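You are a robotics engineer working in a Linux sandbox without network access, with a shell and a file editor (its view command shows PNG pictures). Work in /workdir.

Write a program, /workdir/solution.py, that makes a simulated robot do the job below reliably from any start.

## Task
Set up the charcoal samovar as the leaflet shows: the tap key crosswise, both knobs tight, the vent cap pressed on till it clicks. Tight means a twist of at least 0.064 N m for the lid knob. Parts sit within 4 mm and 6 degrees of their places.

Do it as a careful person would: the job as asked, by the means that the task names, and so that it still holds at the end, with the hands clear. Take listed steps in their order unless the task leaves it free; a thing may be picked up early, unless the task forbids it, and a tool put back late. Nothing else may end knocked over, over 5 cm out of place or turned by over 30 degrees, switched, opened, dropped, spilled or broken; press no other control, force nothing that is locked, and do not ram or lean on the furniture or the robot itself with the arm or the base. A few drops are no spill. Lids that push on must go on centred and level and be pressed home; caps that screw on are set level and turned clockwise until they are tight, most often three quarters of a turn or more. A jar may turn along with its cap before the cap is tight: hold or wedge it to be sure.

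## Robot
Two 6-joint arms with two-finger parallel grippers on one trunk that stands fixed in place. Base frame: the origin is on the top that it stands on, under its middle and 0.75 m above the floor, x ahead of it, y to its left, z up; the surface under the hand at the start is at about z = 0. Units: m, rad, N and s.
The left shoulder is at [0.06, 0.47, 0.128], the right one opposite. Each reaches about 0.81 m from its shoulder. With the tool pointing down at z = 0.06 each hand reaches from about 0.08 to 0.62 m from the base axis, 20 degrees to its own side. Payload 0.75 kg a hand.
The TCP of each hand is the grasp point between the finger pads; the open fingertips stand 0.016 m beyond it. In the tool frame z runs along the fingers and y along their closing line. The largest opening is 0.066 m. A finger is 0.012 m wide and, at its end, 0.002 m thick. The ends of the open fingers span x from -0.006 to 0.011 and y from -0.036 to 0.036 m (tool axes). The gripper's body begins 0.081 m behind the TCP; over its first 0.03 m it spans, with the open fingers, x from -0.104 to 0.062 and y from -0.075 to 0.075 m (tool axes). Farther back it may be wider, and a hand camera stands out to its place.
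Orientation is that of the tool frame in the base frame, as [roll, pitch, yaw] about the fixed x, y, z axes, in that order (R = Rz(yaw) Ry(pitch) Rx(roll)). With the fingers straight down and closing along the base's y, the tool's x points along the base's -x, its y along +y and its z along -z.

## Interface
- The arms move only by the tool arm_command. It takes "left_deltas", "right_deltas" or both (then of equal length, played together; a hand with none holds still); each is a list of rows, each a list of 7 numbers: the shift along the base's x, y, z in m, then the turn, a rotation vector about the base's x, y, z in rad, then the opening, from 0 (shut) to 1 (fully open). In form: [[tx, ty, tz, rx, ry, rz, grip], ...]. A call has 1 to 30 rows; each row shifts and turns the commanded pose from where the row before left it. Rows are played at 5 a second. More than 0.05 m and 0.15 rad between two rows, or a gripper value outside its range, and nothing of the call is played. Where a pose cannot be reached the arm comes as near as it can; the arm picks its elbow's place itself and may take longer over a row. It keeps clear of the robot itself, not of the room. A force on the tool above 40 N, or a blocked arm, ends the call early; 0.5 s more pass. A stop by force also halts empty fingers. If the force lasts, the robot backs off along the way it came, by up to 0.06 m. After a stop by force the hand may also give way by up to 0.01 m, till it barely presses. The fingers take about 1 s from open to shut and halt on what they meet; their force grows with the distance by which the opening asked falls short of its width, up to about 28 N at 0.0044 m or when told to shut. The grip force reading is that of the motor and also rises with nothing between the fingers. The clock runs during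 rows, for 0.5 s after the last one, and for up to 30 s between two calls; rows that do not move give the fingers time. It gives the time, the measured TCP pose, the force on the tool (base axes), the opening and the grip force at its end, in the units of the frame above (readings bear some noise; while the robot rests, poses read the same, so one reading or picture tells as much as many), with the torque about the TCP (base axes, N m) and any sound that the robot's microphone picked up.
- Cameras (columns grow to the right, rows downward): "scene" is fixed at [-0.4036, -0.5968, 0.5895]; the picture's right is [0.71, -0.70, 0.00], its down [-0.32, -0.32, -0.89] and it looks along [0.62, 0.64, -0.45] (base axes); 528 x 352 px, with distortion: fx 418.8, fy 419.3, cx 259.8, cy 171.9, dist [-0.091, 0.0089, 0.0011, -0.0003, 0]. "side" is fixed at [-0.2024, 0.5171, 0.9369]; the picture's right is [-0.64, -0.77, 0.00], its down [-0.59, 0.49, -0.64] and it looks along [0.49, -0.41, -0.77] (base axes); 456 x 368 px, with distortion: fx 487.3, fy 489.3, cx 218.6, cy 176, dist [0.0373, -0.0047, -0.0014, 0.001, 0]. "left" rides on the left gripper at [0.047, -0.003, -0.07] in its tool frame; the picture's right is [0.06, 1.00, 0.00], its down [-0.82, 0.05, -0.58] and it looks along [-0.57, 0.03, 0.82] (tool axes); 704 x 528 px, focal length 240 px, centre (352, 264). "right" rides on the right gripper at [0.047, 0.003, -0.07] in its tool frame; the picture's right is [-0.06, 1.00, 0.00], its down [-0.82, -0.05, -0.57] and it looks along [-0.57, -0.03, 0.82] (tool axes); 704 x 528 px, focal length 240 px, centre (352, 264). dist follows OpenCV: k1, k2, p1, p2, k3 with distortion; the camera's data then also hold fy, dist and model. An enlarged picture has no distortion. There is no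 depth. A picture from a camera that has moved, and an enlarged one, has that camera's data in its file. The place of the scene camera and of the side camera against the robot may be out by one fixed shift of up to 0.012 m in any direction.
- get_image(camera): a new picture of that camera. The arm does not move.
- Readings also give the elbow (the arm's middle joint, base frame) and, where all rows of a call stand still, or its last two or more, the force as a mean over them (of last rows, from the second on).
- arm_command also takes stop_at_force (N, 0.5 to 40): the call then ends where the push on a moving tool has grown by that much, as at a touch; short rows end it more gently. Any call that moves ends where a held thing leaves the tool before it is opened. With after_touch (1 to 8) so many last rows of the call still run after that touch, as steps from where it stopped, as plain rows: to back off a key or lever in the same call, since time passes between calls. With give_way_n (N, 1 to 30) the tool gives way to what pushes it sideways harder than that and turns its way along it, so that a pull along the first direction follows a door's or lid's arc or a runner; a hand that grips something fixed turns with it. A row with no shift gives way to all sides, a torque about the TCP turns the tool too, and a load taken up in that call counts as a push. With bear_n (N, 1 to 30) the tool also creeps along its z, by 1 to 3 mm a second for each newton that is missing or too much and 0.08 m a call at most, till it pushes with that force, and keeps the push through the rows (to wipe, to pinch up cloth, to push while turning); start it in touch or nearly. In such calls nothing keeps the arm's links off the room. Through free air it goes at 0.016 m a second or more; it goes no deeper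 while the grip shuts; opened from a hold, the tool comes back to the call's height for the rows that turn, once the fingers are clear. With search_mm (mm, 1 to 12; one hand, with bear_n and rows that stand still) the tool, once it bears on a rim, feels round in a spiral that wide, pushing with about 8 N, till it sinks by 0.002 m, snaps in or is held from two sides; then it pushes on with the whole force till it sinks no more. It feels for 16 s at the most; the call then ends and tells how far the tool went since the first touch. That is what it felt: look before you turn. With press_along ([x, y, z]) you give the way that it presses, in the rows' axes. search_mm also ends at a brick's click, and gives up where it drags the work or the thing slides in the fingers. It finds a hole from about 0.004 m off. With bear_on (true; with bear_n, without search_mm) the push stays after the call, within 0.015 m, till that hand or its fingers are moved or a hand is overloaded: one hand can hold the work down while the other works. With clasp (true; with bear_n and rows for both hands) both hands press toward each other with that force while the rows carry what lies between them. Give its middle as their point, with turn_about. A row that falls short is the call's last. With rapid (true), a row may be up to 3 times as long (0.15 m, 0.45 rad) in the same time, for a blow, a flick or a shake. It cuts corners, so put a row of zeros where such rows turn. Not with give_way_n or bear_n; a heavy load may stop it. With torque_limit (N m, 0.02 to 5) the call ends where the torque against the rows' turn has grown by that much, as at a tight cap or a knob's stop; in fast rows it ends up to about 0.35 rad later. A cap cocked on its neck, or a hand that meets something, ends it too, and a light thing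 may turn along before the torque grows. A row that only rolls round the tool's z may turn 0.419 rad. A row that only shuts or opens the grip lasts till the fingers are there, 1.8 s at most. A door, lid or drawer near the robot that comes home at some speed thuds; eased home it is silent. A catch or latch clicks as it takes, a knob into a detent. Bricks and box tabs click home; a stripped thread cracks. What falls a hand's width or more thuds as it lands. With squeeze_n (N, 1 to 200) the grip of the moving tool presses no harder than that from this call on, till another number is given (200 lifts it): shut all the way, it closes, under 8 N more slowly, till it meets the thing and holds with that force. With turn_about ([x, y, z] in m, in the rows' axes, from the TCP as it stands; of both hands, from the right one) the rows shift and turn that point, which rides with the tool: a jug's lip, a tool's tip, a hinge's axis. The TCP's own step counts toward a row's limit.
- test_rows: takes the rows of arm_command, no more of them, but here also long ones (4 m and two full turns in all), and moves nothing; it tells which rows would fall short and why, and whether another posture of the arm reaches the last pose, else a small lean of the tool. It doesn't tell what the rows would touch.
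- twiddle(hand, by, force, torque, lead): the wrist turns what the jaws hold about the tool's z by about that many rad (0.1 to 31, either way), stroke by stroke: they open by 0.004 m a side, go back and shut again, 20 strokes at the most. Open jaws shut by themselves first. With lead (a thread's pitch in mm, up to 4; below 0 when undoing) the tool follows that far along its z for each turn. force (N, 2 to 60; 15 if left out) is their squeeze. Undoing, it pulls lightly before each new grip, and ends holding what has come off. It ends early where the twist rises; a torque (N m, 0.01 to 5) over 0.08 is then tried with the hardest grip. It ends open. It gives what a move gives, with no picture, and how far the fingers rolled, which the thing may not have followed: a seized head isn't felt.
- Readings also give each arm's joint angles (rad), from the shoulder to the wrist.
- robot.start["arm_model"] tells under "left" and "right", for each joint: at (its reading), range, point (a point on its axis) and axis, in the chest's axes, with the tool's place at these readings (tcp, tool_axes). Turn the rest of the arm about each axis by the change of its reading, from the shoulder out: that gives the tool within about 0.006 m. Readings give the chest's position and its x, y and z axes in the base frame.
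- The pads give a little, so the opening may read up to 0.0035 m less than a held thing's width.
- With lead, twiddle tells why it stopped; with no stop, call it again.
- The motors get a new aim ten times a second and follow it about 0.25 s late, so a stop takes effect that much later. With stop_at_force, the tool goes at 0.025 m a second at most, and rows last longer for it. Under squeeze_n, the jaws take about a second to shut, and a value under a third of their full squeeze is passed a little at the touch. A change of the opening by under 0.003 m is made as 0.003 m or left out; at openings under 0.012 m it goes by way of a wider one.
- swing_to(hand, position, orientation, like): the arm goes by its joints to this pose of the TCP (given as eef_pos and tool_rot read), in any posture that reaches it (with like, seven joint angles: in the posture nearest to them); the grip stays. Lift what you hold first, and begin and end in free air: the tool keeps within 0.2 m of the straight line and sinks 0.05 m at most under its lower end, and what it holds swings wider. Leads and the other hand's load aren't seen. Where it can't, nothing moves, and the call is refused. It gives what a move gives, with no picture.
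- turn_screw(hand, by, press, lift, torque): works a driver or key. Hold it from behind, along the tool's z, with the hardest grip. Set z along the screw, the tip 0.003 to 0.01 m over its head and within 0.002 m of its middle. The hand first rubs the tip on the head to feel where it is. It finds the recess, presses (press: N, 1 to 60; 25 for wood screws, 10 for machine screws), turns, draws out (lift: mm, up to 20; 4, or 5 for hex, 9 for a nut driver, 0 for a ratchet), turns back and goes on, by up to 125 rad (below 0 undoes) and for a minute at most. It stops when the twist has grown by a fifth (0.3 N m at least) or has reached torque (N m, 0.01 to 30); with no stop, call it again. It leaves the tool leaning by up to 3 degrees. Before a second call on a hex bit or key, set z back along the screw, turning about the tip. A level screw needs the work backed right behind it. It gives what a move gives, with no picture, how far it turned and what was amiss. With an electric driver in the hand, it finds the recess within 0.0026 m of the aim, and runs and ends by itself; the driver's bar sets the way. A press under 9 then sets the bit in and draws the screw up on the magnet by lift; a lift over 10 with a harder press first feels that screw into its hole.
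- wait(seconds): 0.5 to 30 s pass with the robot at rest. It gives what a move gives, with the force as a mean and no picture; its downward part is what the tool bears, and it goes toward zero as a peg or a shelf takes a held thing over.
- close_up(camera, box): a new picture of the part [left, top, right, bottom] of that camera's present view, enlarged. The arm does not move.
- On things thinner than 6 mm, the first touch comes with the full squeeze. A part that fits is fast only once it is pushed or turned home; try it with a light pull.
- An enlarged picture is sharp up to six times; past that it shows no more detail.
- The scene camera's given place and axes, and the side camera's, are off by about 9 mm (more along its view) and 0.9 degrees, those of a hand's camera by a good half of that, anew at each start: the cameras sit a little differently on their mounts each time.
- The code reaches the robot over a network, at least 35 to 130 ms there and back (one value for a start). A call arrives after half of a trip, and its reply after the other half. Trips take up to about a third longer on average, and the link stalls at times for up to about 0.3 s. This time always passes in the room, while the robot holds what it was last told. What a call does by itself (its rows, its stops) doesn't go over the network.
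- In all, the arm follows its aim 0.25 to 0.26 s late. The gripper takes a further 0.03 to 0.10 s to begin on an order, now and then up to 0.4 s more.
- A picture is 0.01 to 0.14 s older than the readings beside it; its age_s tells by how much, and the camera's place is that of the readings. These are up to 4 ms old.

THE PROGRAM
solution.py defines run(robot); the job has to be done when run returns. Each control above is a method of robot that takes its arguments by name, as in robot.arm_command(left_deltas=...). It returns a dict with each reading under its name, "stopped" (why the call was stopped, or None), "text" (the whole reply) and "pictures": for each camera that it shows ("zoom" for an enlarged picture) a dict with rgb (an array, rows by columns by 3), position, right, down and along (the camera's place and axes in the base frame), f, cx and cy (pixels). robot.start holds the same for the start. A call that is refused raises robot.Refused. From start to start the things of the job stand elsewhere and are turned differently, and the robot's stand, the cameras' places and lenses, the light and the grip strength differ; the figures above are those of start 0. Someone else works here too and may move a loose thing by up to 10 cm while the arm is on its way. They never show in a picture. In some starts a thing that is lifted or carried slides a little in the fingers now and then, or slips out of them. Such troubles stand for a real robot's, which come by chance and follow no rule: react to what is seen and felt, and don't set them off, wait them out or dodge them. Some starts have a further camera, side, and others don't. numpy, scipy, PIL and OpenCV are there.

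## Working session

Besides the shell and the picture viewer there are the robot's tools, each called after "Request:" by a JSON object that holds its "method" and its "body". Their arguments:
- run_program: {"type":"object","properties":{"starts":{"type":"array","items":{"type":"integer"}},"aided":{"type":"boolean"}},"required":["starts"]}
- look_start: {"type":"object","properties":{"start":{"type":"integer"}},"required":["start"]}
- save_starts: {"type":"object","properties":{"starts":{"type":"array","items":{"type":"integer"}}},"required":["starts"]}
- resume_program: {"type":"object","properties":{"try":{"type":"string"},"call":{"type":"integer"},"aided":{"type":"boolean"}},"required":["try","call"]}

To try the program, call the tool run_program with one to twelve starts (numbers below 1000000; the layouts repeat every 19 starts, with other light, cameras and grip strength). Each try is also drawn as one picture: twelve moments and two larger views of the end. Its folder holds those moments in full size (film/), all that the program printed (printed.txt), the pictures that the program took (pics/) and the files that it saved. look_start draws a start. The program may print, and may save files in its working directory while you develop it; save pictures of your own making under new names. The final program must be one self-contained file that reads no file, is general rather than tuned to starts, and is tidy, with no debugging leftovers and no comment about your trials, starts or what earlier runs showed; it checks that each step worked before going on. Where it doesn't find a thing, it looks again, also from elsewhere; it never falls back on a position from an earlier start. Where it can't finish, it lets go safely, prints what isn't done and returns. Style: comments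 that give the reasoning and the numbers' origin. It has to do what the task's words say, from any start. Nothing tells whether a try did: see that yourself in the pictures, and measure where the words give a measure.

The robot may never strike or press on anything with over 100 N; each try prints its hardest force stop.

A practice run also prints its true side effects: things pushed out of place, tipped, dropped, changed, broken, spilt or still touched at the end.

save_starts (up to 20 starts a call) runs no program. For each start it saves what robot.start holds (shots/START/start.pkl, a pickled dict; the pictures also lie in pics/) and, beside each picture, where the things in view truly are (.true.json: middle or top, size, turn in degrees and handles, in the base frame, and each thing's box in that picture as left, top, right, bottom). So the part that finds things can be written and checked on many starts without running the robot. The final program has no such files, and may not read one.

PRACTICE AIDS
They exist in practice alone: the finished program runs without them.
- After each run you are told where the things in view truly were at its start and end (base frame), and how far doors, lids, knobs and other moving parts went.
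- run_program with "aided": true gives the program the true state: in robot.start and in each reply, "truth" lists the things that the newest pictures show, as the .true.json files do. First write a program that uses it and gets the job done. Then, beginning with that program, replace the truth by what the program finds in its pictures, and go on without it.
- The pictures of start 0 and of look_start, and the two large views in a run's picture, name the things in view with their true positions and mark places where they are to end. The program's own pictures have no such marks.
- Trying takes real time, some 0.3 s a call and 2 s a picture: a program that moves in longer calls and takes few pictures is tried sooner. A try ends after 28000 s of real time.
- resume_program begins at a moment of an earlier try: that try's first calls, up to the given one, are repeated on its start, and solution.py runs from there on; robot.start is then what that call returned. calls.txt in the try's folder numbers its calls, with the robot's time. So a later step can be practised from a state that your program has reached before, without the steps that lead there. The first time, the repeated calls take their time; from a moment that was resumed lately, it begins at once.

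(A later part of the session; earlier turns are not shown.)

```bash
cd /workdir; cat src/h_plans.py src/i_hands.py
```

```text
# ---------------------------------------------------------------- choosing grasps

LIFT = 0.035  # a part first goes straight up by this much: the key's stem clears its stand


class Seat:
    """Where a part belongs: on which thing, and where in that thing's frame.

    The last depth of the way down leads it in. All parts stand parallel to the samovar.
    """

    def __init__(self, base, offset, depth):
        self.base, self.offset, self.depth = base, offset, depth
        self.rise = depth + 0.012

    def pose(self, world):
        samovar = world.things[SAMOVAR.name].pose
        return shift(apply(world.things[self.base].pose, self.offset) - samovar[:3, 3]) @ samovar


class Grasps:
    """All ways to hold a part: with the closing line across its axis or, to get a small one out of a corner, along it.

    Each is the tool's pose in the part's frame. Those of one group differ only by a turn of the
    part that leaves it looking the same, so a part taken with one may be set down with another.
    """

    def __init__(self, part):
        self.part, rows = part, []
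        bearings, skin = np.arange(0, 360, 15), part.skin(part.radius / 8)
        grips = [(np.eye(4), range(-105, 106, 5), *grip) for grip in part.grips]
        if part.radius < 0.025:
            grips.append((about(0, np.pi / 2), (0, 5, 10), part.centre[2] / MM, 2 * part.centre[2] / MM, 6))
        for across, leans, height, width, cost, *allowed in grips:
            fingers = np.vstack([points + [0, side * width * MM / 2, 0]
                                 for points, side in zip(World.FINGER_POINTS, (1, -1))])
            # The pads' middle line is 2.5 mm off the TCP. Deep grips are firmer, shallow ones reach lower.
            for lean, depth, bearing in itertools.product(leans, (7, 10, 13), allowed or bearings):
                pose = (about(2, bearing * DEG) @ shift(0, 0, height * MM) @ across @ about(1, lean * DEG) @ DOWN
                        @ shift(-2.5 * MM, 0, -depth * MM))
                points = apply(inv(pose), skin)
                points[:, 1] = abs(points[:, 1]) - width * MM / 2
                if min(FINGER.distance(points, MM).min(), part.at(inv(pose)).distance(fingers, MM).min()) > -0.6 * MM:
                    rows.append((pose, width * MM, cost + abs(lean) / 45 + (depth - 7) / 8,
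                                 hash((height, lean, depth, bearing % part.symmetry))))
        self.poses, self.widths, self.costs, self.groups = map(np.array, zip(*rows))


class Station:
    """A place where an arm takes a part or sets it down, and what each grasp costs there."""

    BACK = 0.035  # the hand comes and goes along its fingers by this much

    def __init__(self, world, arm, grasps, pose, rise, graze=0):
        self.world, self.arm, self.grasps, self.pose = world, arm, grasps, pose
        self.rise = rise    # the part goes up or comes down by this much
        self.graze = graze  # in a tight corner, the fingers may come this much nearer to fixed things
        tools = pose @ grasps.poses
        self.qs = arm.solve(np.array([tools, tools @ shift(0, 0, -0.01), tools @ shift(0, 0, -self.BACK),
                                      shift(0, 0, rise) @ tools]))
        self.rough = np.where(abs(self.qs - self.qs[0]).max((0, 2)) < 0.7, arm.strain(self.qs).max(0), np.inf)
        self.known = {}

    def best(self, members):
        """The least cost among these grasps of one group, the grasp, and the gap to open to."""
        members = members[np.isfinite(self.rough[members])]
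        key = self.grasps.groups[members[0]]
            self.known[key] = self.weigh(members)

    def weigh(self, members):
        world, arm, part = self.world, self.arm, self.grasps.part
        width, options = self.grasps.widths[members[0]], []
        about_it = world.imagine(part.at(self.pose))
        for gap in sorted({min(FULL_GAP, width + extra) for extra in (0.008, 0.016, 0.03)}):
            room = about_it.clearance(arm, self.qs[:3, members].reshape(-1, 6), gap, alone=True, graze=self.graze)
            room = room.reshape(3, -1)
            free = (room > 1.3 * MM).all(0)
            members, room = members[free], room[:, free]
            options += zip(self.rough[members] + tightness(room).sum(0), members, itertools.repeat(gap))
            if not len(members):
                break
        for cost, k, gap in sorted(options)[:6]:
            held = part.at(inv(self.grasps.poses[k]))
            shut = world.clearance(arm, self.qs[0, k], width, None, [part.name], True, self.graze)[0]
            lifted = world.clearance(arm, self.qs[3, k], width, held, [part.name], True, 3 * self.graze)[0]
            if not self.rise or (shut > 0.5 * MM and lifted > 4 * MM):
                return cost, k, gap
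        return np.inf, None, None


def tightness(room):
    return 3 * MM / (room + 1 * MM)


class Move:
    """One carry of a part: the arm, the grasp, where it goes, the gaps at both ends."""

    def __init__(self, cost, start, end, taken, put):
        grasps = start.grasps
        self.cost, self.part, self.arm, self.width = cost, grasps.part, start.arm, grasps.widths[taken[1]]
        self.grasp = grasps.poses[taken[1]]
        self.goal = end.pose @ grasps.poses[put[1]] @ inv(self.grasp)
        self.lift, self.gaps = start.rise, (taken[2], put[2])


def best_move(starts, ends):
    """The cheapest carry from one station to the other (given for each arm), or None."""
    best = None
    for start, end in zip(starts, ends):
        grasps = start.grasps
        groups = [np.flatnonzero(grasps.groups == group) for group in np.intersect1d(
            *[grasps.groups[np.isfinite(station.rough)] for station in (start, end)])]
        bounds = [grasps.costs[g[0]] + start.rough[g].min() + end.rough[g].min()
                  + 5 * tightness(min(0.012, (FULL_GAP - grasps.widths[g[0]]) / 2)) for g in groups]
        found, (new, known) = 0, sorted((start, end), key=lambda station: len(station.known))
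        for k in np.argsort(bounds):
            if best and (bounds[k] > best.cost or found > 12):
                break
            if any(np.isinf(station.best(groups[k])[0]) for station in (known, new)):
                continue
            taken, put = start.best(groups[k]), end.best(groups[k])
            cost = grasps.costs[groups[k][0]] + taken[0] + put[0]
            found += 1
            if cost < (best.cost if best else np.inf):
                best = Move(cost, start, end, taken, put)
    return best


def stations(world, grasps, pose, rise, graze=0):
    return [Station(world, arm, grasps, pose, rise, graze) for arm in world.arms]


def detour(world, starts, ends=None):
    """The best carry to a free spot of the board, where the part is stood up or laid another way round."""
    grasps, board, options = starts[0].grasps, world.things[BOARD.name], []
    part = grasps.part
    skin = part.skin(part.radius / 6)
    for tries in range(120):
        lie = part.pose if tries % 2 and tilt_of(part.pose) > 60 * DEG else np.eye(4)
        lie = about(2, world.random.uniform(-np.pi, np.pi)) @ shift(-apply(lie, part.centre)) @ lie
        points = apply(lie, skin)
        foot = abs(points[points[:, 2] < points[:, 2].min() + 3 * MM, :2]).max(0)
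        place = world.random.uniform(-1, 1, 2) * (BOARD_HALF - foot - 0.015)
        spot = board.pose @ shift(*place, -points[:, 2].min()) @ lie
        if min(thing.distance(apply(spot, skin)).min() for thing in world.blinds(part.name)) > 0.025:
            there = stations(world, grasps, spot, LIFT, starts[0].graze)
            move = best_move(starts, there)
            if move:
                onward = best_move(there, ends) if ends else move  # without one, it will need yet another spot
                options.append((move.cost + (onward.cost if onward else 100)
                                + 3 * np.linalg.norm(spot[:3, 3] - part.middle), move))
            if sum(cost < 100 for cost, _ in options) == 4:
                break
    return min(options, key=lambda option: option[0])[1] if options else None


def plan(world, part, goal, rise):
    """The next carry on the part's way to its goal, and whether it gets it there.

    If no grasp fits both ends, the part goes in another way round, to be turned there, or else by a detour.
    If it can't be taken at all, a neighbour has to make room.
    """
    grasps = Grasps(part)
    ends = stations(world, grasps, goal, rise)
    for graze in (0, 3.5 * MM):
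        starts = stations(world, grasps, part.pose, max(LIFT, rise), graze)
        for start, tried in itertools.product(starts, world.tried):  # a grasp that has failed here may fail again
            apart = between(tried, part.pose @ grasps.poses) / np.repeat([0.02, 20 * DEG], 3)
            start.rough += 1.5 * (np.linalg.norm(apart, axis=1) < 1)
        for angles in [(0,)] if part.round else [(0,), (-30, 30), (-60, 60), (-90, 90)]:
            moves = [best_move(starts, stations(world, grasps, goal @ about(2, angle * DEG), rise) if angle else ends)
                     for angle in angles]
            if any(moves):
                return min(filter(None, moves), key=lambda move: move.cost), True
        if move := detour(world, starts, ends):
            return move, False
    for other in world.loose(part.name):
        freed = stations(world.imagine(other.at(shift(UP))), grasps, part.pose, LIFT)
        if best_move(freed, freed) and (move := detour(world, stations(world, Grasps(other), other.pose, LIFT))):
            return move, False
    raise Trouble(f"no grasp takes the {part.name} to its place")


def plumb(arm, point):
    """Joint angles that put the TCP at a point, pointing down as steeply as the arm's reach allows."""
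    toward = unit((arm.shoulder - point) * [1, 1, 0])
    for lean in np.arange(0, 25, 0.5) * DEG:
        q = arm.solve(shift(point) @ turn(lean * np.cross(UP, toward)) @ about(2, np.arctan2(-toward[1], -toward[0])) @ DOWN)
        if q[2] > arm.low[2] + 0.1:
            return q
    raise Trouble(f"the {arm.name} arm can't reach there from above")


def handle_grasp(world, arm):
    """The arm's grasp of the samovar by the nearer handle, and its gap. It leaves the room above the lid free."""
    place = shift(-0.03, 0.104 * np.sign(arm.shoulder[1]), 0.152) @ about(1, np.pi / 2)
    grasps, pose = Grasps(HANDLE), world.things["samovar"].pose @ place
    station = Station(world, arm, grasps, pose, 0)
    station.rough += 5 * np.linalg.norm((place @ grasps.poses)[:, :3, 2] - [0, -np.sign(place[1, 3]), -0.4], axis=1)
    _, k, gap = station.weigh(np.argsort(station.rough)[:min(300, np.isfinite(station.rough).sum())])
    if k is None:
        raise Trouble(f"the {arm.name} hand has no room at the samovar's handle")
    return place @ grasps.poses[k], gap


def stroke_range(world, arm, knob):
    """The widest range of the wrist's roll in which fingers round the knob pass the chimney and all else."""
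    rolls = np.arange(-2.6, 2.61, 0.1)
    qs = np.c_[np.tile(plumb(arm, apply(knob.pose, [0, 0, 0.03]))[:5], (len(rolls), 1)), rolls]
    free = world.clearance(arm, qs, 0.031, without=[knob.name]) > 3.5 * MM
    runs = [run for run in np.split(rolls[free], np.flatnonzero(np.diff(rolls[free]) > 0.15) + 1) if len(run) > 7]
    if not runs:
        raise Trouble(f"the {arm.name} hand has no room to turn the {knob.name}")
    return max(runs, key=lambda run: len(run) - 3 * abs(run.mean()))[[0, -1]]


# ---------------------------------------------------------------- taking and setting down

class Hands:
    """Takes parts, sets them down, screws and presses them, all by sight."""

    def __init__(self, body, world, eyes):
        self.body, self.world, self.eyes = body, world, eyes
        self.move = None  # the latest that was begun

    def reach(self, arm, pose):
        """Go to a tool pose by a clear way."""
        q = arm.solve(pose)
        if not np.isfinite(q).all():
            raise Trouble(f"the {arm.name} arm can't reach there")
        self.eyes.go(arm, q)

    def sight(self, arm, part):
        """The part as this arm's own camera sees it from close by: what is left of the arm's errors drops out."""
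        view = self.eyes.picture(arm, framed([part]))
        others = self.world.blinds(part.name)
        seen = fit(part, [view], others, (3, 2, 1), doubt=(0.7 * MM, 0.5 * DEG, 0.5 * DEG))
        log(' sight', part.name, between(part.pose, seen.pose) * 1e3, agreement(seen, [view], others).mean())
        if agreement(seen, [view], others).mean() < 0.35:
            keep([view], [seen])
            raise Trouble(f"the {part.name} is no longer where it was")
        return seen

    def clasp(self, arm, part, grasp, gap):
        """Close the fingers on a part. Returns it, with its pose in the tool frame."""
        body, back = self.body, shift(0, 0, -Station.BACK)
        body.grip(arm, gap)
        self.reach(arm, part.pose @ grasp @ back)
        body.settle(arm, part.pose @ grasp @ back)
        part = self.sight(arm, part)
        if body.glide(arm, part.pose @ grasp):
            body.settle(arm, part.pose @ grasp)
        elif np.linalg.norm(between(arm.tool(), part.pose @ grasp)[:3]) > 3.5 * MM:
            raise Trouble(f"the fingers met something on their way to the {part.name}")
        log(' at', between(arm.tool(), part.pose @ grasp) * 1e3)
        held = inv(arm.tool()) @ part.pose
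        body.grip(arm, 0)
        log(' gap', arm.gap * 1e3)
        return part.at(shift(0, -apply(held, part.centre)[1], 0) @ held)  # the jaws centre it

    def withdraw(self, arm, gap):
        """Open the fingers and draw them back."""
        if arm.held:
            self.world.things[arm.held.name] = arm.held.at(arm.tool() @ arm.held.pose)
            arm.held = None
        self.body.grip(arm, gap)
        self.body.glide(arm, arm.tool() @ shift(0, 0, -Station.BACK), last=5 * MM)

    def take(self, move):
        arm, part, self.move, self.body.clicked = move.arm, move.part, move, False
        self.eyes.park(self.body.other(arm))
        held = self.clasp(arm, part, move.grasp, move.gaps[0])
        if not -5 * MM < arm.gap - move.width < 2 * MM:
            raise Trouble(f"the {part.name} wasn't gripped")
        arm.held = held
        del self.world.things[part.name]

    def measure(self, arm, seat, rises):
        """See, with both hands' cameras, how the part sits in the fingers and where its seat is."""
        other, held = self.body.other(arm), arm.held
        if not self.holds():
            raise Trouble(f"the {held.name} has slipped out of the fingers")
        # If it has slid, it has likely sunk, or swung about the line between the pads.
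        pads = shift(2.5 * MM, 0, 8 * MM)
        guesses = [held.at(shift(0, 0, -sink * MM) @ arm.tool() @ pads @ about(1, swing * DEG) @ inv(pads) @ held.pose)
                   for sink in (0, 10, 20) for swing in (0, -12, 12, -24, 24, -36, 36)]
        shown = [guesses[0], held.at(seat.pose(self.world))]
        own = self.eyes.picture(arm, framed(shown))
        views = [own] + self.eyes.look(shown, rises, [other], [own])
        self.eyes.park(other)
        seen, merit = self.eyes.locate(guesses, seat.base, views)
        if merit < 0.4:
            raise Trouble(f"the {held.name} isn't in the hand as it should be")
        arm.held = seen.at(inv(arm.tool()) @ seen.pose)

    def put(self, move, seat):
        """Set the held part down in its seat, and let go only once it is seen to be well on its way in."""
        body, world, arm = self.body, self.world, move.arm
        spin = inv(seat.pose(world)) @ move.goal

        def tool(height):
            goal = shift(0, 0, height) @ seat.pose(world) @ spin
            if arm.held.round:  # how it is spun in the hand doesn't matter
                goal = goal @ about(2, yaw_of(move.grasp @ arm.held.pose))
            return goal @ inv(arm.held.pose)

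        for height in (seat.rise + 0.02, seat.rise + 0.01):  # stop well above, in case it has slid on the way
            if world.clearance(arm, arm.solve(tool(height)), held=arm.held)[0] > 0.006:
                self.reach(arm, tool(height))
                self.measure(arm, seat, (20,))
                break
        self.reach(arm, tool(seat.rise))
        for _ in range(3):
            body.settle(arm, tool(seat.depth + 0.007), arm.held.pose, within=1 * MM)
            self.measure(arm, seat, (20, 20))
            body.settle(arm, tool(seat.depth + 0.004), arm.held.pose)
            log(' hover', between(arm.tool() @ arm.held.pose, tool(seat.depth + 0.004) @ arm.held.pose) * 1e3)
            try:
                # It ends just short of the seat: pushing on the parts below would shift them.
                body.glide(arm, tool(0.5 * MM), arm.held.pose, stride=3 * MM)
                log(' down', between(arm.tool() @ arm.held.pose, tool(0) @ arm.held.pose) * 1e3)
                self.measure(arm, seat, (20,))
                miss = inv(seat.pose(world) @ spin) @ arm.tool() @ arm.held.pose
                off = spin[:3, :3] @ miss[:3, 3]
                log(' miss', off * 1e3, tilt_of(miss) / DEG)
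                if off[2] < max(seat.depth - 8 * MM, 4 * MM) and np.hypot(*off[:2]) < 5 * MM:
                    return self.withdraw(arm, move.gaps[1])
            finally:
                if self.holds():
                    height = tool(seat.depth + 0.007)[2, 3] - arm.tool()[2, 3]
                    body.glide(arm, shift(0, 0, height) @ arm.tool(), arm.held.pose, stride=4 * MM)
        raise Trouble(f"the {arm.held.name} doesn't go in")

    def holds(self):
        return self.move and self.move.arm.held and self.move.arm.gap > 0.3 * self.move.width

    def let_go(self):
        """After a mishap: set what is held down where it came from, and get both hands clear."""
        body, world, move = self.body, self.world, self.move
        if self.holds():
            arm, origin = move.arm, move.part.pose
            tool = origin @ inv(arm.held.pose)
            if world.clearance(arm, arm.solve(tool), graze=3.5 * MM)[0] < 0:  # it has swung too far to lie as it did
                tool = origin @ move.grasp
                tool = shift(origin[:3, 3] - (tool @ arm.held.pose)[:3, 3]) @ tool
            self.reach(arm, shift(0, 0, move.lift) @ tool)
            body.settle(arm, shift(0, 0, move.lift) @ tool, arm.held.pose)
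            body.glide(arm, tool, arm.held.pose, stride=3 * MM)
            self.withdraw(arm, move.gaps[0])
        for arm in body.arms:
            if arm.held:  # it has slipped out, and will have fallen about straight down
                lost, arm.held = arm.held.at(arm.tool() @ arm.held.pose), None
                fall = lost.middle[2] - world.floor - lost.centre[2] - 0.008
                world.things[lost.name] = lost.at(shift(0, 0, -fall) @ lost.pose, rough=True)
            if world.clearance(arm, arm.q, alone=True)[0] < 0.008:
                self.withdraw(arm, arm.gap + 0.012)

    def carry(self, move, seat):
        arm = move.arm
        self.take(move)
        if not self.body.glide(arm, shift(0, 0, move.lift) @ arm.tool(), arm.held.pose, last=6 * MM):
            raise Trouble(f"the {move.part.name} doesn't come up")
        self.put(move, seat)

    def swivel(self, part, angle):
        """Turn a part about its axis where it stands."""
        grasps = Grasps(part)
        move = best_move(*[stations(self.world, grasps, part.pose @ about(2, a), 0) for a in (0, angle)])
        if not move:
            raise Trouble(f"no grasp turns the {part.name}")
        arm = move.arm
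        log('swivel', arm.name, move.cost, 'lean', np.arccos(-move.grasp[2, 2]) / DEG, np.array(move.gaps) * 1e3)
        self.take(move)
        try:
            held = arm.held.pose
            self.body.glide(arm, arm.tool() @ held @ about(2, angle) @ inv(held), held, last=1 * MM)
        finally:
            self.withdraw(arm, move.gaps[0])

    @contextlib.contextmanager
    def steadied(self, part):
        """While one hand holds the samovar's handle, the other, nearer to the part, may work on it.

        The samovar is light and tall: 1.5 N sideways at its lid tip it over.
        """
        body, worker = self.body, self.eyes.nearer(part.middle)
        holder = body.other(worker)
        self.eyes.park(worker)
        grasp, gap = handle_grasp(self.world, holder)
        try:
            self.clasp(holder, self.world.things[SAMOVAR.name], grasp, gap)
            if not 0.011 < holder.gap < 0.019:
                raise Trouble("the samovar's handle wasn't gripped")
            yield worker
        finally:
            if np.linalg.norm(worker.tool()[:3, 3] - part.middle) < 0.045:
                if worker.gap > 0.004:
                    body.grip(worker, 0.036)
                q = np.r_[plumb(worker, worker.tool()[:3, 3] + 0.028 * UP)[:5], worker.q[5]]
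                body.glide(worker, worker.tool(q), last=5 * MM)
            if self.world.clearance(holder, holder.q, alone=True)[0] < 0.015:
                self.withdraw(holder, gap)

    def hover(self, arm, part, height, roll):
        """Point the open hand down at a part on the lid from above. Returns the joint angles that
        put the TCP at this height over its underside."""
        def posture(part, height):
            return np.r_[plumb(arm, apply(part.pose, [0, 0, height]))[:5], roll]

        self.body.grip(arm, 0.04)
        self.eyes.go(arm, posture(part, height + 0.025))
        self.body.settle(arm, arm.tool(posture(part, height + 0.025)))
        return posture(self.sight(arm, part), height)

    def screw(self, knob):
        """Turn a knob that stands on its stud till it is tight."""
        body = self.body

        def stroke(first, last, pace, twist):
            body.grip(arm, 0.031)
            body.roll(arm, first, 0.28)
            goal = arm.tool(np.r_[q[:5], first])
            if (abs(between(arm.tool(), goal)) > [1 * MM, 1 * MM, 2.5 * MM, 1 * DEG, 1 * DEG, 3 * DEG]).any():
                body.settle(arm, goal, within=1 * MM)
            if not 0.02 < body.grip(arm, 0) < 0.027:
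                raise Trouble(f"the {knob.name} isn't between the fingers")
            at = between(arm.tool(q), arm.tool())[:3] * 1e3  # DEV
            body.bear(arm, 10)  # more than the shoulder's friction hides, so that the lid isn't lifted
            stopped = body.roll(arm, last, pace, torque_limit=twist)
            log('  stroke', body.robot.n, arm.q[5] - first, body.reply[arm.name + '_ft_torque'][2], bool(stopped), at, between(arm.tool(q), arm.tool())[:3] * 1e3, tilt_of(arm.tool() @ DOWN) / DEG, arm.gap * 1e3)
            if not stopped:
                body.bear(arm, -10)
            return stopped

        with self.steadied(knob) as arm:
            low, high = stroke_range(self.world, arm, knob)
            middle = (low + high) / 2
            q = self.hover(arm, knob, 0.031, middle)
            body.glide(arm, arm.tool(q))
            # The knob runs freely for four turns. Its twist rises over the last half radian, to 0.1 N m,
            # and then it stops dead; the pads slip at 0.2 N m, before the thread comes to harm.
            turned = 0
            while not (stroke(low, high, 0.1, 0.05) and stroke(middle - 0.3, middle + 0.3, 0.025, 0.12)):
                turned += high - low
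                if turned > 45:
                    raise Trouble(f"the {knob.name} doesn't get tight")

    def press(self, cap):
        """Press the cap, which stands on the vent, with the shut fingertips till it clicks."""
        body = self.body
        with self.steadied(cap) as arm:
            q = self.hover(arm, cap, 0.022 + 0.016, plumb(arm, cap.middle)[5])
            touch = arm.tool(q) @ shift(-2.5 * MM, 0, 0)
            body.grip(arm, 0)
            for _ in range(3):
                body.glide(arm, shift(3 * MM * UP) @ touch)
                body.settle(arm, shift(3 * MM * UP) @ touch)
                body.glide(arm, touch)
                self.push(arm, touch)
                if body.clicked:
                    break

    def push(self, arm, touch):
        """Push down harder and harder till there is a click, and straight: a cap that is dragged sideways jams."""
        body, force = self.body, 0
        # Only the shoulder is to move. The other joints go to the middle of their bands, where they hold best.
        arm.gauge()
        slack = np.array([0.0, 1, 0, 0, 0, 0])
        body.insist(arm, [arm.aim + 0.85 * (slack - arm.slack) * arm.band(arm.q)])
        arm.slack = slack
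        while not body.clicked and force < 24 and arm.force < 31:  # it takes about 10 N
            off = between(touch, arm.tool())[:3]
            log('  press', force, off * 1e3, arm.force)
            if np.hypot(*off[:2]) > 3 * MM or off[2] < -4 * MM:  # the fingers are sliding off
                break
            if np.hypot(*off[:2]) > 1 * MM:
                body.step(arm, np.r_[0, 0, 0, np.linalg.solve(arm.jacobian(arm.q)[:2, 3:5], -0.6 * off[:2]), 0], 1)
            body.bear(arm, 3)
            force += 3
        log('  pressed', force, between(touch, arm.tool())[:3] * 1e3, arm.force)
        body.bear(arm, -force)
```

```bash
cd /workdir; cat src/j_job.py src/g_eyes.py
```

```text
# ---------------------------------------------------------------- the job

KNOBS = [KNOB.at(np.eye(4), "first knob"), KNOB.at(np.eye(4), "second knob")]
LID_TOP = 0.011

# Where each part rests when it is merely set down. A knob then stands 3.5 mm over the lid.
SEATS = {
    KEY.name: Seat(SAMOVAR.name, (-SOCKET, 0, 0.093), 0.024),
    LID.name: Seat(SAMOVAR.name, (0, 0, 0.179), 0.047),
    KNOBS[0].name: Seat(LID.name, (0, -STUD, LID_TOP + 0.0035), 0.007),
    KNOBS[1].name: Seat(LID.name, (0, STUD, LID_TOP + 0.0035), 0.007),
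    CAP.name: Seat(LID.name, (-VENT, 0, LID_TOP + 0.0015), 0.0075),
    CROWN.name: Seat(SAMOVAR.name, (0, 0, 0.208), 0.026),
    POT.name: Seat(CROWN.name, (0, 0, 0.032), 0.007),
    POT_LID.name: Seat(POT.name, (0, 0, 0.0683), 0.0067)}
# Fingers round the key's collar would meet the socket, so they let it slide down the second half of its way.
HALFWAY = Seat(SAMOVAR.name, (-SOCKET, 0, 0.104), 0.013)


class Job:
    """The leaflet's steps, each checked by sight before the next begins."""

    # Well within the 4 mm and 6 degrees that are asked for, and well over what the pictures can be off.
    SHIFT, HEIGHT, TILT, TURN = 2.8 * MM, 3.4 * MM, 3.5 * DEG, 2.5 * DEG

    def __init__(self, body, world):
        self.body, self.world = body, world
        self.eyes = Eyes(body, world)
        self.hands = Hands(body, world, self.eyes)
        self.found = {}  # where each part lay at first
        self.steps = [
            ("find the parts", self.begin, None),
            ("put the tap key in crosswise", self.install, KEY.name),
            ("put the ring lid on", self.install, LID.name),
            ("screw the first knob tight", self.tighten, KNOBS[0].name),
            ("set the ring lid straight", self.install, LID.name),  # it turns a little with each knob
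            ("screw the second knob tight", self.tighten, KNOBS[1].name),
            ("set the ring lid straight again", self.install, LID.name),
            ("press the vent cap on", self.click, CAP.name),
            ("see that the ring lid is still straight", self.close, LID.name),
            ("put the crown on", self.install, CROWN.name),
            ("put the teapot on", self.install, POT.name),
            ("put the teapot's lid on", self.cover, POT_LID.name),
            ("see that the tap key is still crosswise", self.install, KEY.name)]

    def begin(self, _):
        self.eyes.take_stock([LID, CROWN, POT, POT_LID, KEY, *KNOBS, CAP])
        things = self.world.things
        for knob, found in zip(KNOBS, sorted([things[knob.name] for knob in KNOBS], key=lambda knob: knob.middle[1])):
            things[knob.name] = knob.at(found.pose)  # each goes on the stud at its own side
        self.found = {name: thing.pose for name, thing in things.items()}

    def miss(self, name):
        """The pose of a part as seen from its seat; None if it isn't thereabouts."""
        world, seat = self.world, SEATS[name]
        part = world.things[name]
        if part.rough or np.linalg.norm(part.pose[:3, 3] - seat.pose(world)[:3, 3]) > 0.03:
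            return None
        guesses = [part.at(part.pose @ T) for T in about(2, np.arange(0, part.symmetry, 15) * DEG)]
        seen, merit = self.eyes.locate(guesses, seat.base, self.eyes.look_round(part, (40, 25, 25)), spin=True)
        if merit < SURE:
            return None
        world.things[name] = seen
        if seat.base == LID.name:
            # A stud under a part is hidden, but the part shows how far the lid has turned:
            # it can't stand upright within 10 mm of the stud unless it is on it.
            lid = world.things[LID.name]
            place = apply(inv(lid.pose), seen.pose[:3, 3])
            angle = wrap(np.arctan2(place[1], place[0]) - np.arctan2(seat.offset[1], seat.offset[0]))
            if abs(angle) * STUD < 0.0095 and tilt_of(seen.pose) < self.TILT:
                log(' lid turned', angle / DEG)
                world.things[LID.name] = lid.at(lid.pose @ about(2, angle))
        miss = inv(seat.pose(world)) @ seen.pose
        log('check', name, miss[:3, 3] * 1e3, tilt_of(miss) / DEG, 0 if part.round else yaw_of(miss) / DEG)
        return miss

    def flaw(self, name):
        """How far a part is turned from right in its seat; None if it isn't seated."""
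        miss, part = self.miss(name), self.world.things[name]
        if miss is None:
            self.eyes.recount(name)
            self.eyes.find(name)
            miss = self.miss(name)  # it may have slid home after it was let go
        if (miss is not None and np.hypot(*miss[:2, 3]) < self.SHIFT and miss[2, 3] < self.HEIGHT
                and tilt_of(miss) < min(self.TILT, self.SHIFT / part.radius)):
            return 0 if part.round else wrap(yaw_of(miss) * 360 / part.symmetry) * part.symmetry / 360
        return None

    def bring(self, name, seat):
        """Carry a part to a seat, or to a spot on the board if it needs another grasp for that."""
        world = self.world
        move, final = plan(world, world.things[name], seat.pose(world), seat.rise)
        log(move.part.name, move.width * 1e3, move.goal[:3, 3] * 1e3, move.arm.name, final, move.cost, 'lean', np.arccos(-move.grasp[2, 2]) / DEG, np.array(move.gaps) * 1e3)
        world.tried.append(move.part.pose @ move.grasp)
        self.hands.carry(move, seat if final else self.rest(move.goal))

    def rest(self, pose):
        return Seat(BOARD.name, (inv(self.world.things[BOARD.name].pose) @ pose)[:3, 3], 0)

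    def install(self, name):
        """See to it that a part is in its seat and the right way round."""
        for _ in range(8):
            turned = self.flaw(name)
            if turned is None:
                flat = name == KEY.name and tilt_of(self.world.things[name].pose) > 60 * DEG
                self.bring(name, HALFWAY if flat else SEATS[name])
            elif abs(turned) > self.TURN:
                self.hands.swivel(self.world.things[name], -turned)
            else:
                return
        raise Trouble(f"the {name} doesn't stay in its place")

    def fasten(self, name, height):
        """From now on the part is one with the lid."""
        things = self.world.things
        lid = things[LID.name]
        things[LID.name] = lid.joined(things.pop(name).at(lid.pose @ shift(*SEATS[name].offset[:2], height)))

    def tighten(self, name):
        self.install(name)
        self.hands.screw(self.world.things[name])
        miss = self.miss(name)
        if miss is None or miss[2, 3] > -0.002:
            raise Trouble(f"the {name} has stopped short of the lid")
        self.fasten(name, LID_TOP)

    def click(self, name):
        self.install(name)
        if not self.body.clicked:
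            self.hands.press(self.world.things[name])
        if not self.body.clicked:  # a click can go unheard, but it takes the cap 1 mm lower than it stood
            miss = self.miss(name)
            if miss is None or miss[2, 3] > -0.85 * MM:
                raise Trouble(f"the {name} doesn't click")
        self.fasten(name, LID_TOP + 0.001)

    def close(self, name):
        """From now on the lid is one with the samovar: with its knobs it is the better landmark from above."""
        self.install(name)
        things = self.world.things
        things[SAMOVAR.name] = things[SAMOVAR.name].joined(things.pop(name))

    def cover(self, name):
        """Put the teapot's lid on. If the teapot has turned meanwhile, the lid comes off again to free its neck."""
        self.install(name)
        turned = self.flaw(POT.name)
        if turned is None or abs(turned) > self.TURN + 1.5 * DEG:
            self.bring(name, self.rest(self.found[name]))
            raise Trouble("the teapot has shifted")

    def attempt(self, step, name):
        """Do a step; after a mishap, look at things afresh and begin it again. Tells if it got done."""
        for tries in range(6):
            try:
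                if tries and name:
                    self.hands.let_go()
                    self.eyes.review()
                    base, things = SEATS[name].base, self.world.things
                    if base in SEATS and things[name].middle[2] < things[base].middle[2]:
                        self.install(base)
                step(name)
                return True
            except (Trouble, self.body.robot.Refused) as trouble:
                print("Mishap:", trouble)
        return False

    def work(self, first=0):
        for k, (what, step, name) in list(enumerate(self.steps))[first:]:
            if not self.attempt(step, name):
                print("Not done:", "; ".join(what for what, _, _ in self.steps[k:]))
                with contextlib.suppress(Trouble, self.body.robot.Refused):
                    self.hands.let_go()
                break
            print("Done:", what)
            save(self.body, self.world, f's{k + 1}', found=self.found)
        for arm in self.body.arms:
            with contextlib.suppress(Trouble, self.body.robot.Refused):
                self.eyes.park(arm)


def run(robot):
    body = Body(Counting(robot))
    Job(body, World(body.arms)).work()


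# ---------------------------------------------------------------- looking

def framed(things):
    """Points round these things, with a margin, for a close-up to show."""
    points = np.vstack([apply(thing.pose, thing.skin(thing.radius / 3)) for thing in things])
    out = points - points.mean(0)
    return points + 0.3 * out + 0.008 * unit(out)


class Eyes:
    """Takes pictures with the hand cameras and keeps the world up to date."""

    # Postures of the left arm (the right one's are their mirror images) that show every spot of the
    # table at least four times and bend each joint enough to tell its error from the others'.
    SURVEY = np.array([
        [-1.57, 0.25, 1.09, 0.71, 1.72, -1.29], [-0.73, 0.16, 1.23, -0.75, 1.77, -1.32],
        [-0.85, 0.27, 0.91, 0.42, 1.94, -1.88], [-1.13, -0.68, 1.70, -0.20, 1.65, -1.78],
        [0.05, -0.25, 1.41, -0.29, 1.98, -1.64], [0.16, -0.65, 2.52, -0.94, 1.53, -1.24],
        [-1.40, -0.75, 2.22, 0.09, 1.69, -0.17], [-1.67, -0.01, 1.52, 0.09, 1.97, 0.28],
        [-1.69, 0.02, 1.80, 0.14, 1.56, 1.77], [-1.50, 0.19, 1.18, 0.71, 1.61, 1.62],
        [-1.48, -0.74, 1.88, 0.46, 1.79, 1.35], [-0.01, 0.06, 1.30, -0.84, 1.97, 1.40],
        [0.17, -0.44, 2.39, -0.90, 1.81, 1.79], [-0.13, -0.72, 2.60, -0.88, 0.92, 1.73]])
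    REST = np.array([-0.3, -0.7, 1.85, 0, 1.75, 0])  # folded up beside its foot, out of the way

    def __init__(self, body, world):
        self.body, self.world = body, world

    def go(self, arm, q):
        self.body.follow(arm, self.world.route(arm, q))

    def park(self, arm):
        q = self.REST * arm.mirror
        if abs(arm.q - q).max() > 0.1:
            self.go(arm, q)

    def nearer(self, point):
        return min(self.body.arms, key=lambda arm: np.linalg.norm(arm.shoulder - point))

    def picture(self, arm, points=None):
        """The whole view of the arm's camera, or a close-up of these points."""
        if points is None:
            picture = self.body.robot.get_image(camera=arm.name)["pictures"][arm.name]
        else:
            pixels = wide_pixels(arm.tool() @ arm.mount(), points)
            low, high = pixels.min(0), pixels.max(0)
            # A sixth of the picture's width is as far as enlarging helps.
            half = np.array([4, 3]) * np.clip(((high - low) / [8, 6]).max(), 14.75, 88)
            middle = np.clip((low + high) / 2, half, [704, 528] - half)
            picture = self.body.robot.close_up(
                camera=arm.name, box=[*map(float, middle - half), *map(float, middle + half)])["pictures"]["zoom"]
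        return View(arm, self.body.other(arm), picture)

    def viewpoint(self, arm, points, rise, earlier=(), bearing=None):
        """A posture from which the arm's camera sees these points well.

        It looks down at about the angle rise, and from as far round from the earlier views as it
        can. Returns how good it is and the posture.
        """
        random, count = self.world.random, 4000
        middle = (points.min(0) + points.max(0)) / 2
        nearest = max(0.13, 2.2 * np.linalg.norm(points - middle, axis=1).max())
        away = nearest + random.uniform(0, 0.16, count)
        slope = np.clip(rise + random.normal(0, 12 * DEG, count), 0, 88 * DEG)
        ways = around(np.cos(slope), random.uniform(-np.pi, np.pi, count), np.sin(slope))
        # The fingers fill the lower half of the picture, so aim with a spot in the upper half.
        cameras = (about(2, np.arctan2(ways[:, 1], ways[:, 0])) @ about(1, -np.pi / 2 - slope)
                   @ about(2, random.uniform(-np.pi, np.pi, count))
                   @ about(0, -random.uniform(14, 32, count) * DEG) @ about(1, random.uniform(-25, 25, count) * DEG))
        cameras[:, :3, 3] = middle + away[:, None] * ways
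        tools = cameras @ inv(arm.mount())
        qs = arm.solve(tools)
        # The calibration holds best with the hand pointing down, as in the survey.
        cost = ((away - nearest) / 0.15 + abs(slope - rise) / (30 * DEG) + 0.1 * abs(qs - arm.q).sum(1)
                + 1.5 * np.maximum(0, tools[:, 2, 2] + 0.7) + arm.strain(qs))
        for view in earlier:
            cost += 2.5 * (ways @ unit(view.eye - middle)) ** 4
        order = np.argsort(cost)[:min(400, np.isfinite(cost).sum())]
        things = self.world.scene(arm.held and arm.held.name)
        other = self.body.other(arm)
        best = (np.inf, None)
        for some in np.array_split(order, 16):
            if len(some) and cost[some[0]] < best[0]:
                for k in some[self.world.clearance(arm, qs[some], held=arm.held) > 0.024]:
                    if cost[k] < best[0]:
                        blocking = things + arm_things(arm, qs[k], arm.gap)[:2] + arm_things(other, other.q, other.gap)
                        seen = in_sight(points, cameras[k], blocking)
                        best = min(best, (cost[k] + 5 * (1 - seen.mean()), qs[k]), key=lambda pair: pair[0])
        return best

    def look(self, things, rises, arms, earlier=()):
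        """Close-ups of these things from several sides."""
        views = list(earlier)
        points = np.vstack([apply(t.pose, t.skin(t.radius / 3)) for t in things])
        for rise in rises:
            (cost, q), arm = min([(self.viewpoint(arm, points, rise * DEG, views), arm) for arm in arms],
                                 key=lambda choice: choice[0][0])
            if q is not None:
                self.go(arm, q)
                views.append(self.picture(arm, framed(things)))
        return views[len(earlier):]

    def look_round(self, thing, rises):
        """Close-ups of a thing by the nearer hand, with the other out of the way."""
        arm = self.nearer(thing.middle)
        self.park(self.body.other(arm))
        return self.look([thing], rises, [arm])

    def survey(self, postures=SURVEY):
        views = []
        for arm in self.body.arms:
            self.park(self.body.other(arm))
            for q in postures * arm.mirror:
                if self.world.clearance(arm, q)[0] > 0.01:
                    self.go(arm, q)
                    views.append(self.picture(arm))
        return views

    def take_stock(self, parts):
        """Calibrate the arms, then find the leaflet, the samovar, the board and these parts."""
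        world, arms = self.world, self.body.arms
        # Till something is known, stay out of the room that the job's things could take up.
        world.things = {"unknown": Thing("unknown", [
            block((140, 800), (-250, 250), (0, 255)), block((340, 800), (-600, 600), (0, 265)),
            block((-100, 800), (-350, 350), (0, 100)), block((150, 800), (-600, 600), (0, 100))])}
        views = self.survey()
        self.park(arms[1])
        leaflet = leaning_board(calibrate(arms, views))
        world.things = {leaflet.name: leaflet} if leaflet else {}
        samovar = self.spot(SAMOVAR, views)
        board = BOARD.at(samovar.pose @ shift(-0.035, 0, 0))
        board = fit(board, views, [samovar, *world.blinds()], (20, 12, 6, 3, 2))
        level = shift(*board.pose[:2, 3], samovar.pose[2, 3]) @ about(2, yaw_of(board.pose))
        world.floor = level[2, 3] - 0.008
        for thing in (samovar, BOARD.at(level), STAND.at(level)):
            world.things[thing.name] = thing
        for part in parts:
            world.things[part.name] = self.sightings(part, views)[0]
        for part in sorted(parts, key=lambda part: -world.things[part.name].middle[1]):
            self.find(part.name)

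    def spot(self, samovar, views):
        """The samovar, wherever these views of the table show it. Only its brass stands higher than 0.1 m."""
        others = self.world.blinds(samovar.name)
        place = Votes(views, BRASS, others, (0, -0.4, 0.1), (0.6, 0.4, 0.26), 0.008).peaks(0.075, 1)[0]
        samovar = samovar.at(shift(*place, 0.008))
        views = clearest(samovar, views, others, 8)
        samovar = fit(samovar, views, others, (25, 18, 12, 8, 5, 3), samovar.solids[:1], (15 * MM, 1 * DEG, 1 * DEG))
        samovar = spun(samovar, views[:5], others)
        if agreement(samovar, views, others, blur=0.8 * MM).mean() < 0.35:
            raise Trouble("the samovar isn't to be seen")
        return samovar.at(levelled(samovar.pose, samovar.centre))

    def sightings(self, part, views):
        """Where the part's colour shows in these views apart from what is known; likeliest first."""
        floor = self.world.floor
        votes = Votes(views, part.colour, self.world.blinds(part.name, STAND.name), (-0.1, -0.5, floor),
                      (0.65, 0.5, floor + 2 * part.centre[2] + 0.03), np.clip(part.radius / 12, 3 * MM, 10 * MM))
        guesses = [votes.guess(part, place, floor) for place in votes.peaks(part.radius, 5)]
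        return [thing for _, thing in sorted(guesses, key=lambda guess: -guess[0])]

    def inspect(self, guess):
        """The part, exactly, if it lies about where it is guessed to."""
        world = self.world
        world.things[guess.name] = guess
        views = self.look_round(guess, (70, 45, 45))
        span = 0.012 + 0.2 * guess.radius
        ground = max(world.floor + 0.005, apply(guess.pose, guess.skin(0.005))[:, 2].min() - 0.004)
        guesses = [guess, *ways_to_lie(guess, guess.middle[:2], ground)]
        thing, merit = recognise(guesses, views, world.blinds(guess.name), (span, span, 0.007))
        log(' inspect', thing.name, thing.middle * 1e3, tilt_of(thing.pose) / DEG, merit)
        return thing if merit > SURE else None

    def locate(self, guesses, base, views, spin=False):
        """A part and how sure that is, measured against the thing (named) that it sits on or is to go on.

        Each picture is first shifted so that it agrees on that thing, so the arms' errors drop out.
        The first guess is the likely one.
        """
        world, part = self.world, guesses[0]
        if base != BOARD.name:
            others = [*world.blinds(base, part.name), part]
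            tilt = FIXED if base == SAMOVAR.name else 1 * DEG
            anchor = fit(world.things[base], views, others, (4, 3, 2, 1.2), doubt=(2 * MM, tilt, 1 * DEG))
            for view in views:
                there = fit(anchor, [view], others, (1.5, 1), doubt=(0.7 * MM, FIXED, FIXED))
                view.shift(anchor.pose @ inv(there.pose))
            log(' base', base, between(world.things[base].pose, anchor.pose) * 1e3, agreement(anchor, views, others).mean())
            if agreement(anchor, views, others).mean() < 0.37:
                keep(views, [anchor])
                raise Trouble(f"the {base} is no longer where it was")
            world.things[base] = anchor
        seen, merit = part, 0
        for some in (guesses[:1], guesses):
            if merit < 0.55:
                found = recognise(some, views, world.blinds(part.name), (0.009, 0.009, 0.007), spin)
                seen, merit = max((seen, merit), found, key=lambda pair: pair[1])
        log(' locate', part.name, between(part.pose, seen.pose) * 1e3, merit)
        keep(views, [world.things[base], seen])
        return seen, merit

    def review(self):
        """Look at the samovar again in case it was pushed. What sits on it has gone with it."""
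        world = self.world
        old = world.things[SAMOVAR.name]
        views, others = self.look_round(old, (35, 35, 35)), world.blinds(old.name)
        new = search([old], views, others, (0.03, 0.03, 0))[0]
        new = fit(new, views, others, (8, 5, 3, 2, 1.2), doubt=(10 * MM, FIXED, 15 * DEG))
        log('review', between(old.pose, new.pose) * 1e3, agreement(new, views, others).mean())
        keep(views, [new])
        if agreement(new, views, others).mean() < 0.33:
            new = self.spot(old, self.survey())
        for thing in list(world.things.values()):
            if thing is old or (thing.grips and thing.middle[2] > world.floor + 0.1):
                world.things[thing.name] = thing.at(new.pose @ inv(old.pose) @ thing.pose)

    def find(self, name):
        """Look closely at a part; if it isn't where it was, look for it everywhere."""
        world = self.world
        last = world.things[name]
        thing = self.inspect(last)
        for _ in range(2):
            if not thing:
                guesses = self.sightings(last, self.survey())
                thing = next(filter(None, map(self.inspect, guesses[:3])), None)
        if not thing:
            raise Trouble(f"the {name} isn't to be seen")
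        world.things[name] = thing
        return thing

    def recount(self, *without):
        """Someone may have moved a part, even into a hand's way. Find again any that isn't seen in its place."""
        parts = self.world.loose(*without)
        views = self.survey(self.SURVEY[3:4]) if parts else []
        for part in parts:
            # In whole views the agreement is over 0.4 where a part is, and up to 0.3 beside it.
            log(' recount', part.name, agreement(part, views, self.world.blinds(part.name), blur=1 * MM).mean()) if agreement(part, views, self.world.blinds(part.name), blur=1 * MM).mean() < 0.42 else 0  # DEV
            if agreement(part, views, self.world.blinds(part.name), blur=1 * MM).mean() < 0.37:
                self.find(part.name)
```

```bash
cd /workdir; cat solution.py; echo ------; cat /tmp/t19.py; echo -----; cat /tmp/sub.py; ls runs | tail -5; ls runs/046_start0
```

```text
import sys; sys.path.insert(0,'/workdir/dev')
from devlib import *
def run(robot):
    b=Body(Counting(robot)); w=World(b.arms); e=Eyes(b,w); rng=np.random.default_rng(0); out=[]
    w.things={"unknown": Thing("unknown", [block((200, 800), (-250, 250), (0, 255))])}
    e.park(b.arms[0]); a=b.arms[1]
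    T0=shift(.11,-.09,.16)@about(2,.8)@DOWN
    e.go(a,a.solve(T0)); b.sync(a)
    P0=a.nominal(a.aim); n=0
    while n<400:
        ang=rng.uniform(-1.6,.3); r=rng.uniform(.05,.11); z=rng.uniform(.01,.07)
        T=shift(r*np.cos(ang),r*np.sin(ang),z)@turn(np.r_[rng.normal(0,.4,2),0])@about(2,rng.uniform(-3.1,3.1))@DOWN
        q=a.solve(T); B=shift(.05*np.cos(ang),.05*np.sin(ang),.03)@T
        if not np.isfinite(q).all() or not np.isfinite(a.solve(B)).all() or abs(q-a.q)[5]>2.2 or a.fold(q)<.06: continue
        gap=rng.choice([.02,.04,.066]); th=arm_things(a,q,gap)
        d=[TRUNK.distance(apply(t.pose,t.skin(.003))).min() for t in th[:3]]
        if not -.005<min(d)<.04: continue
        rows=np.c_[between(np.array([P0,B]),np.array([B,T])),[gap/.066]*2]
        try: t=robot.test_rows(right_deltas=rows.tolist())['text']
        except robot.Refused as x: t='refused '+str(x)
        out.append((T,gap,d,t)); n+=1
    pickle.dump(out,open('probe.pkl','wb')); print([o[3] for o in out[:5]])
------
import sys; sys.path.insert(0,'/workdir/dev')
from devlib import *
import re
O=pickle.load(open('runs/046_start0/probe.pkl','rb'))
bad=np.array(['body' in o[3] for o in O]); D=np.array([o[2] for o in O])*1e3; f=D[:,:2].min(1); p=D[:,2]
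print(len(O),bad.sum(),sum('fall' in o[3] for o in O),sum('refused' in o[3] for o in O))
for lo in range(-6,40,3):
    m=(f>=lo)&(f<lo+3)&(p>35); print('finger',lo,m.sum(),bad[m].sum())
for lo in range(-6,40,6):
    m=(p>=lo)&(p<lo+6)&(f>20); print('palm',lo,m.sum(),bad[m].sum())
for o in [o for o in O if 'body' in o[3] and min(o[2])>.008][:20]: print(o[0][:3,3]*1e3,o[1],np.array(o[2])*1e3,o[3][28:120])
-----
def sub(p,a,b):
    p='/workdir/src/'+p; s=open(p).read(); assert s.count(a)==1,(p,a,s.count(a)); open(p,'w').write(s.replace(a,b))
045_start41
045_start42
045_start46
045_start53
046_start0
calls.txt
film
film.png
pics
printed.txt
probe.pkl
solution.py
```

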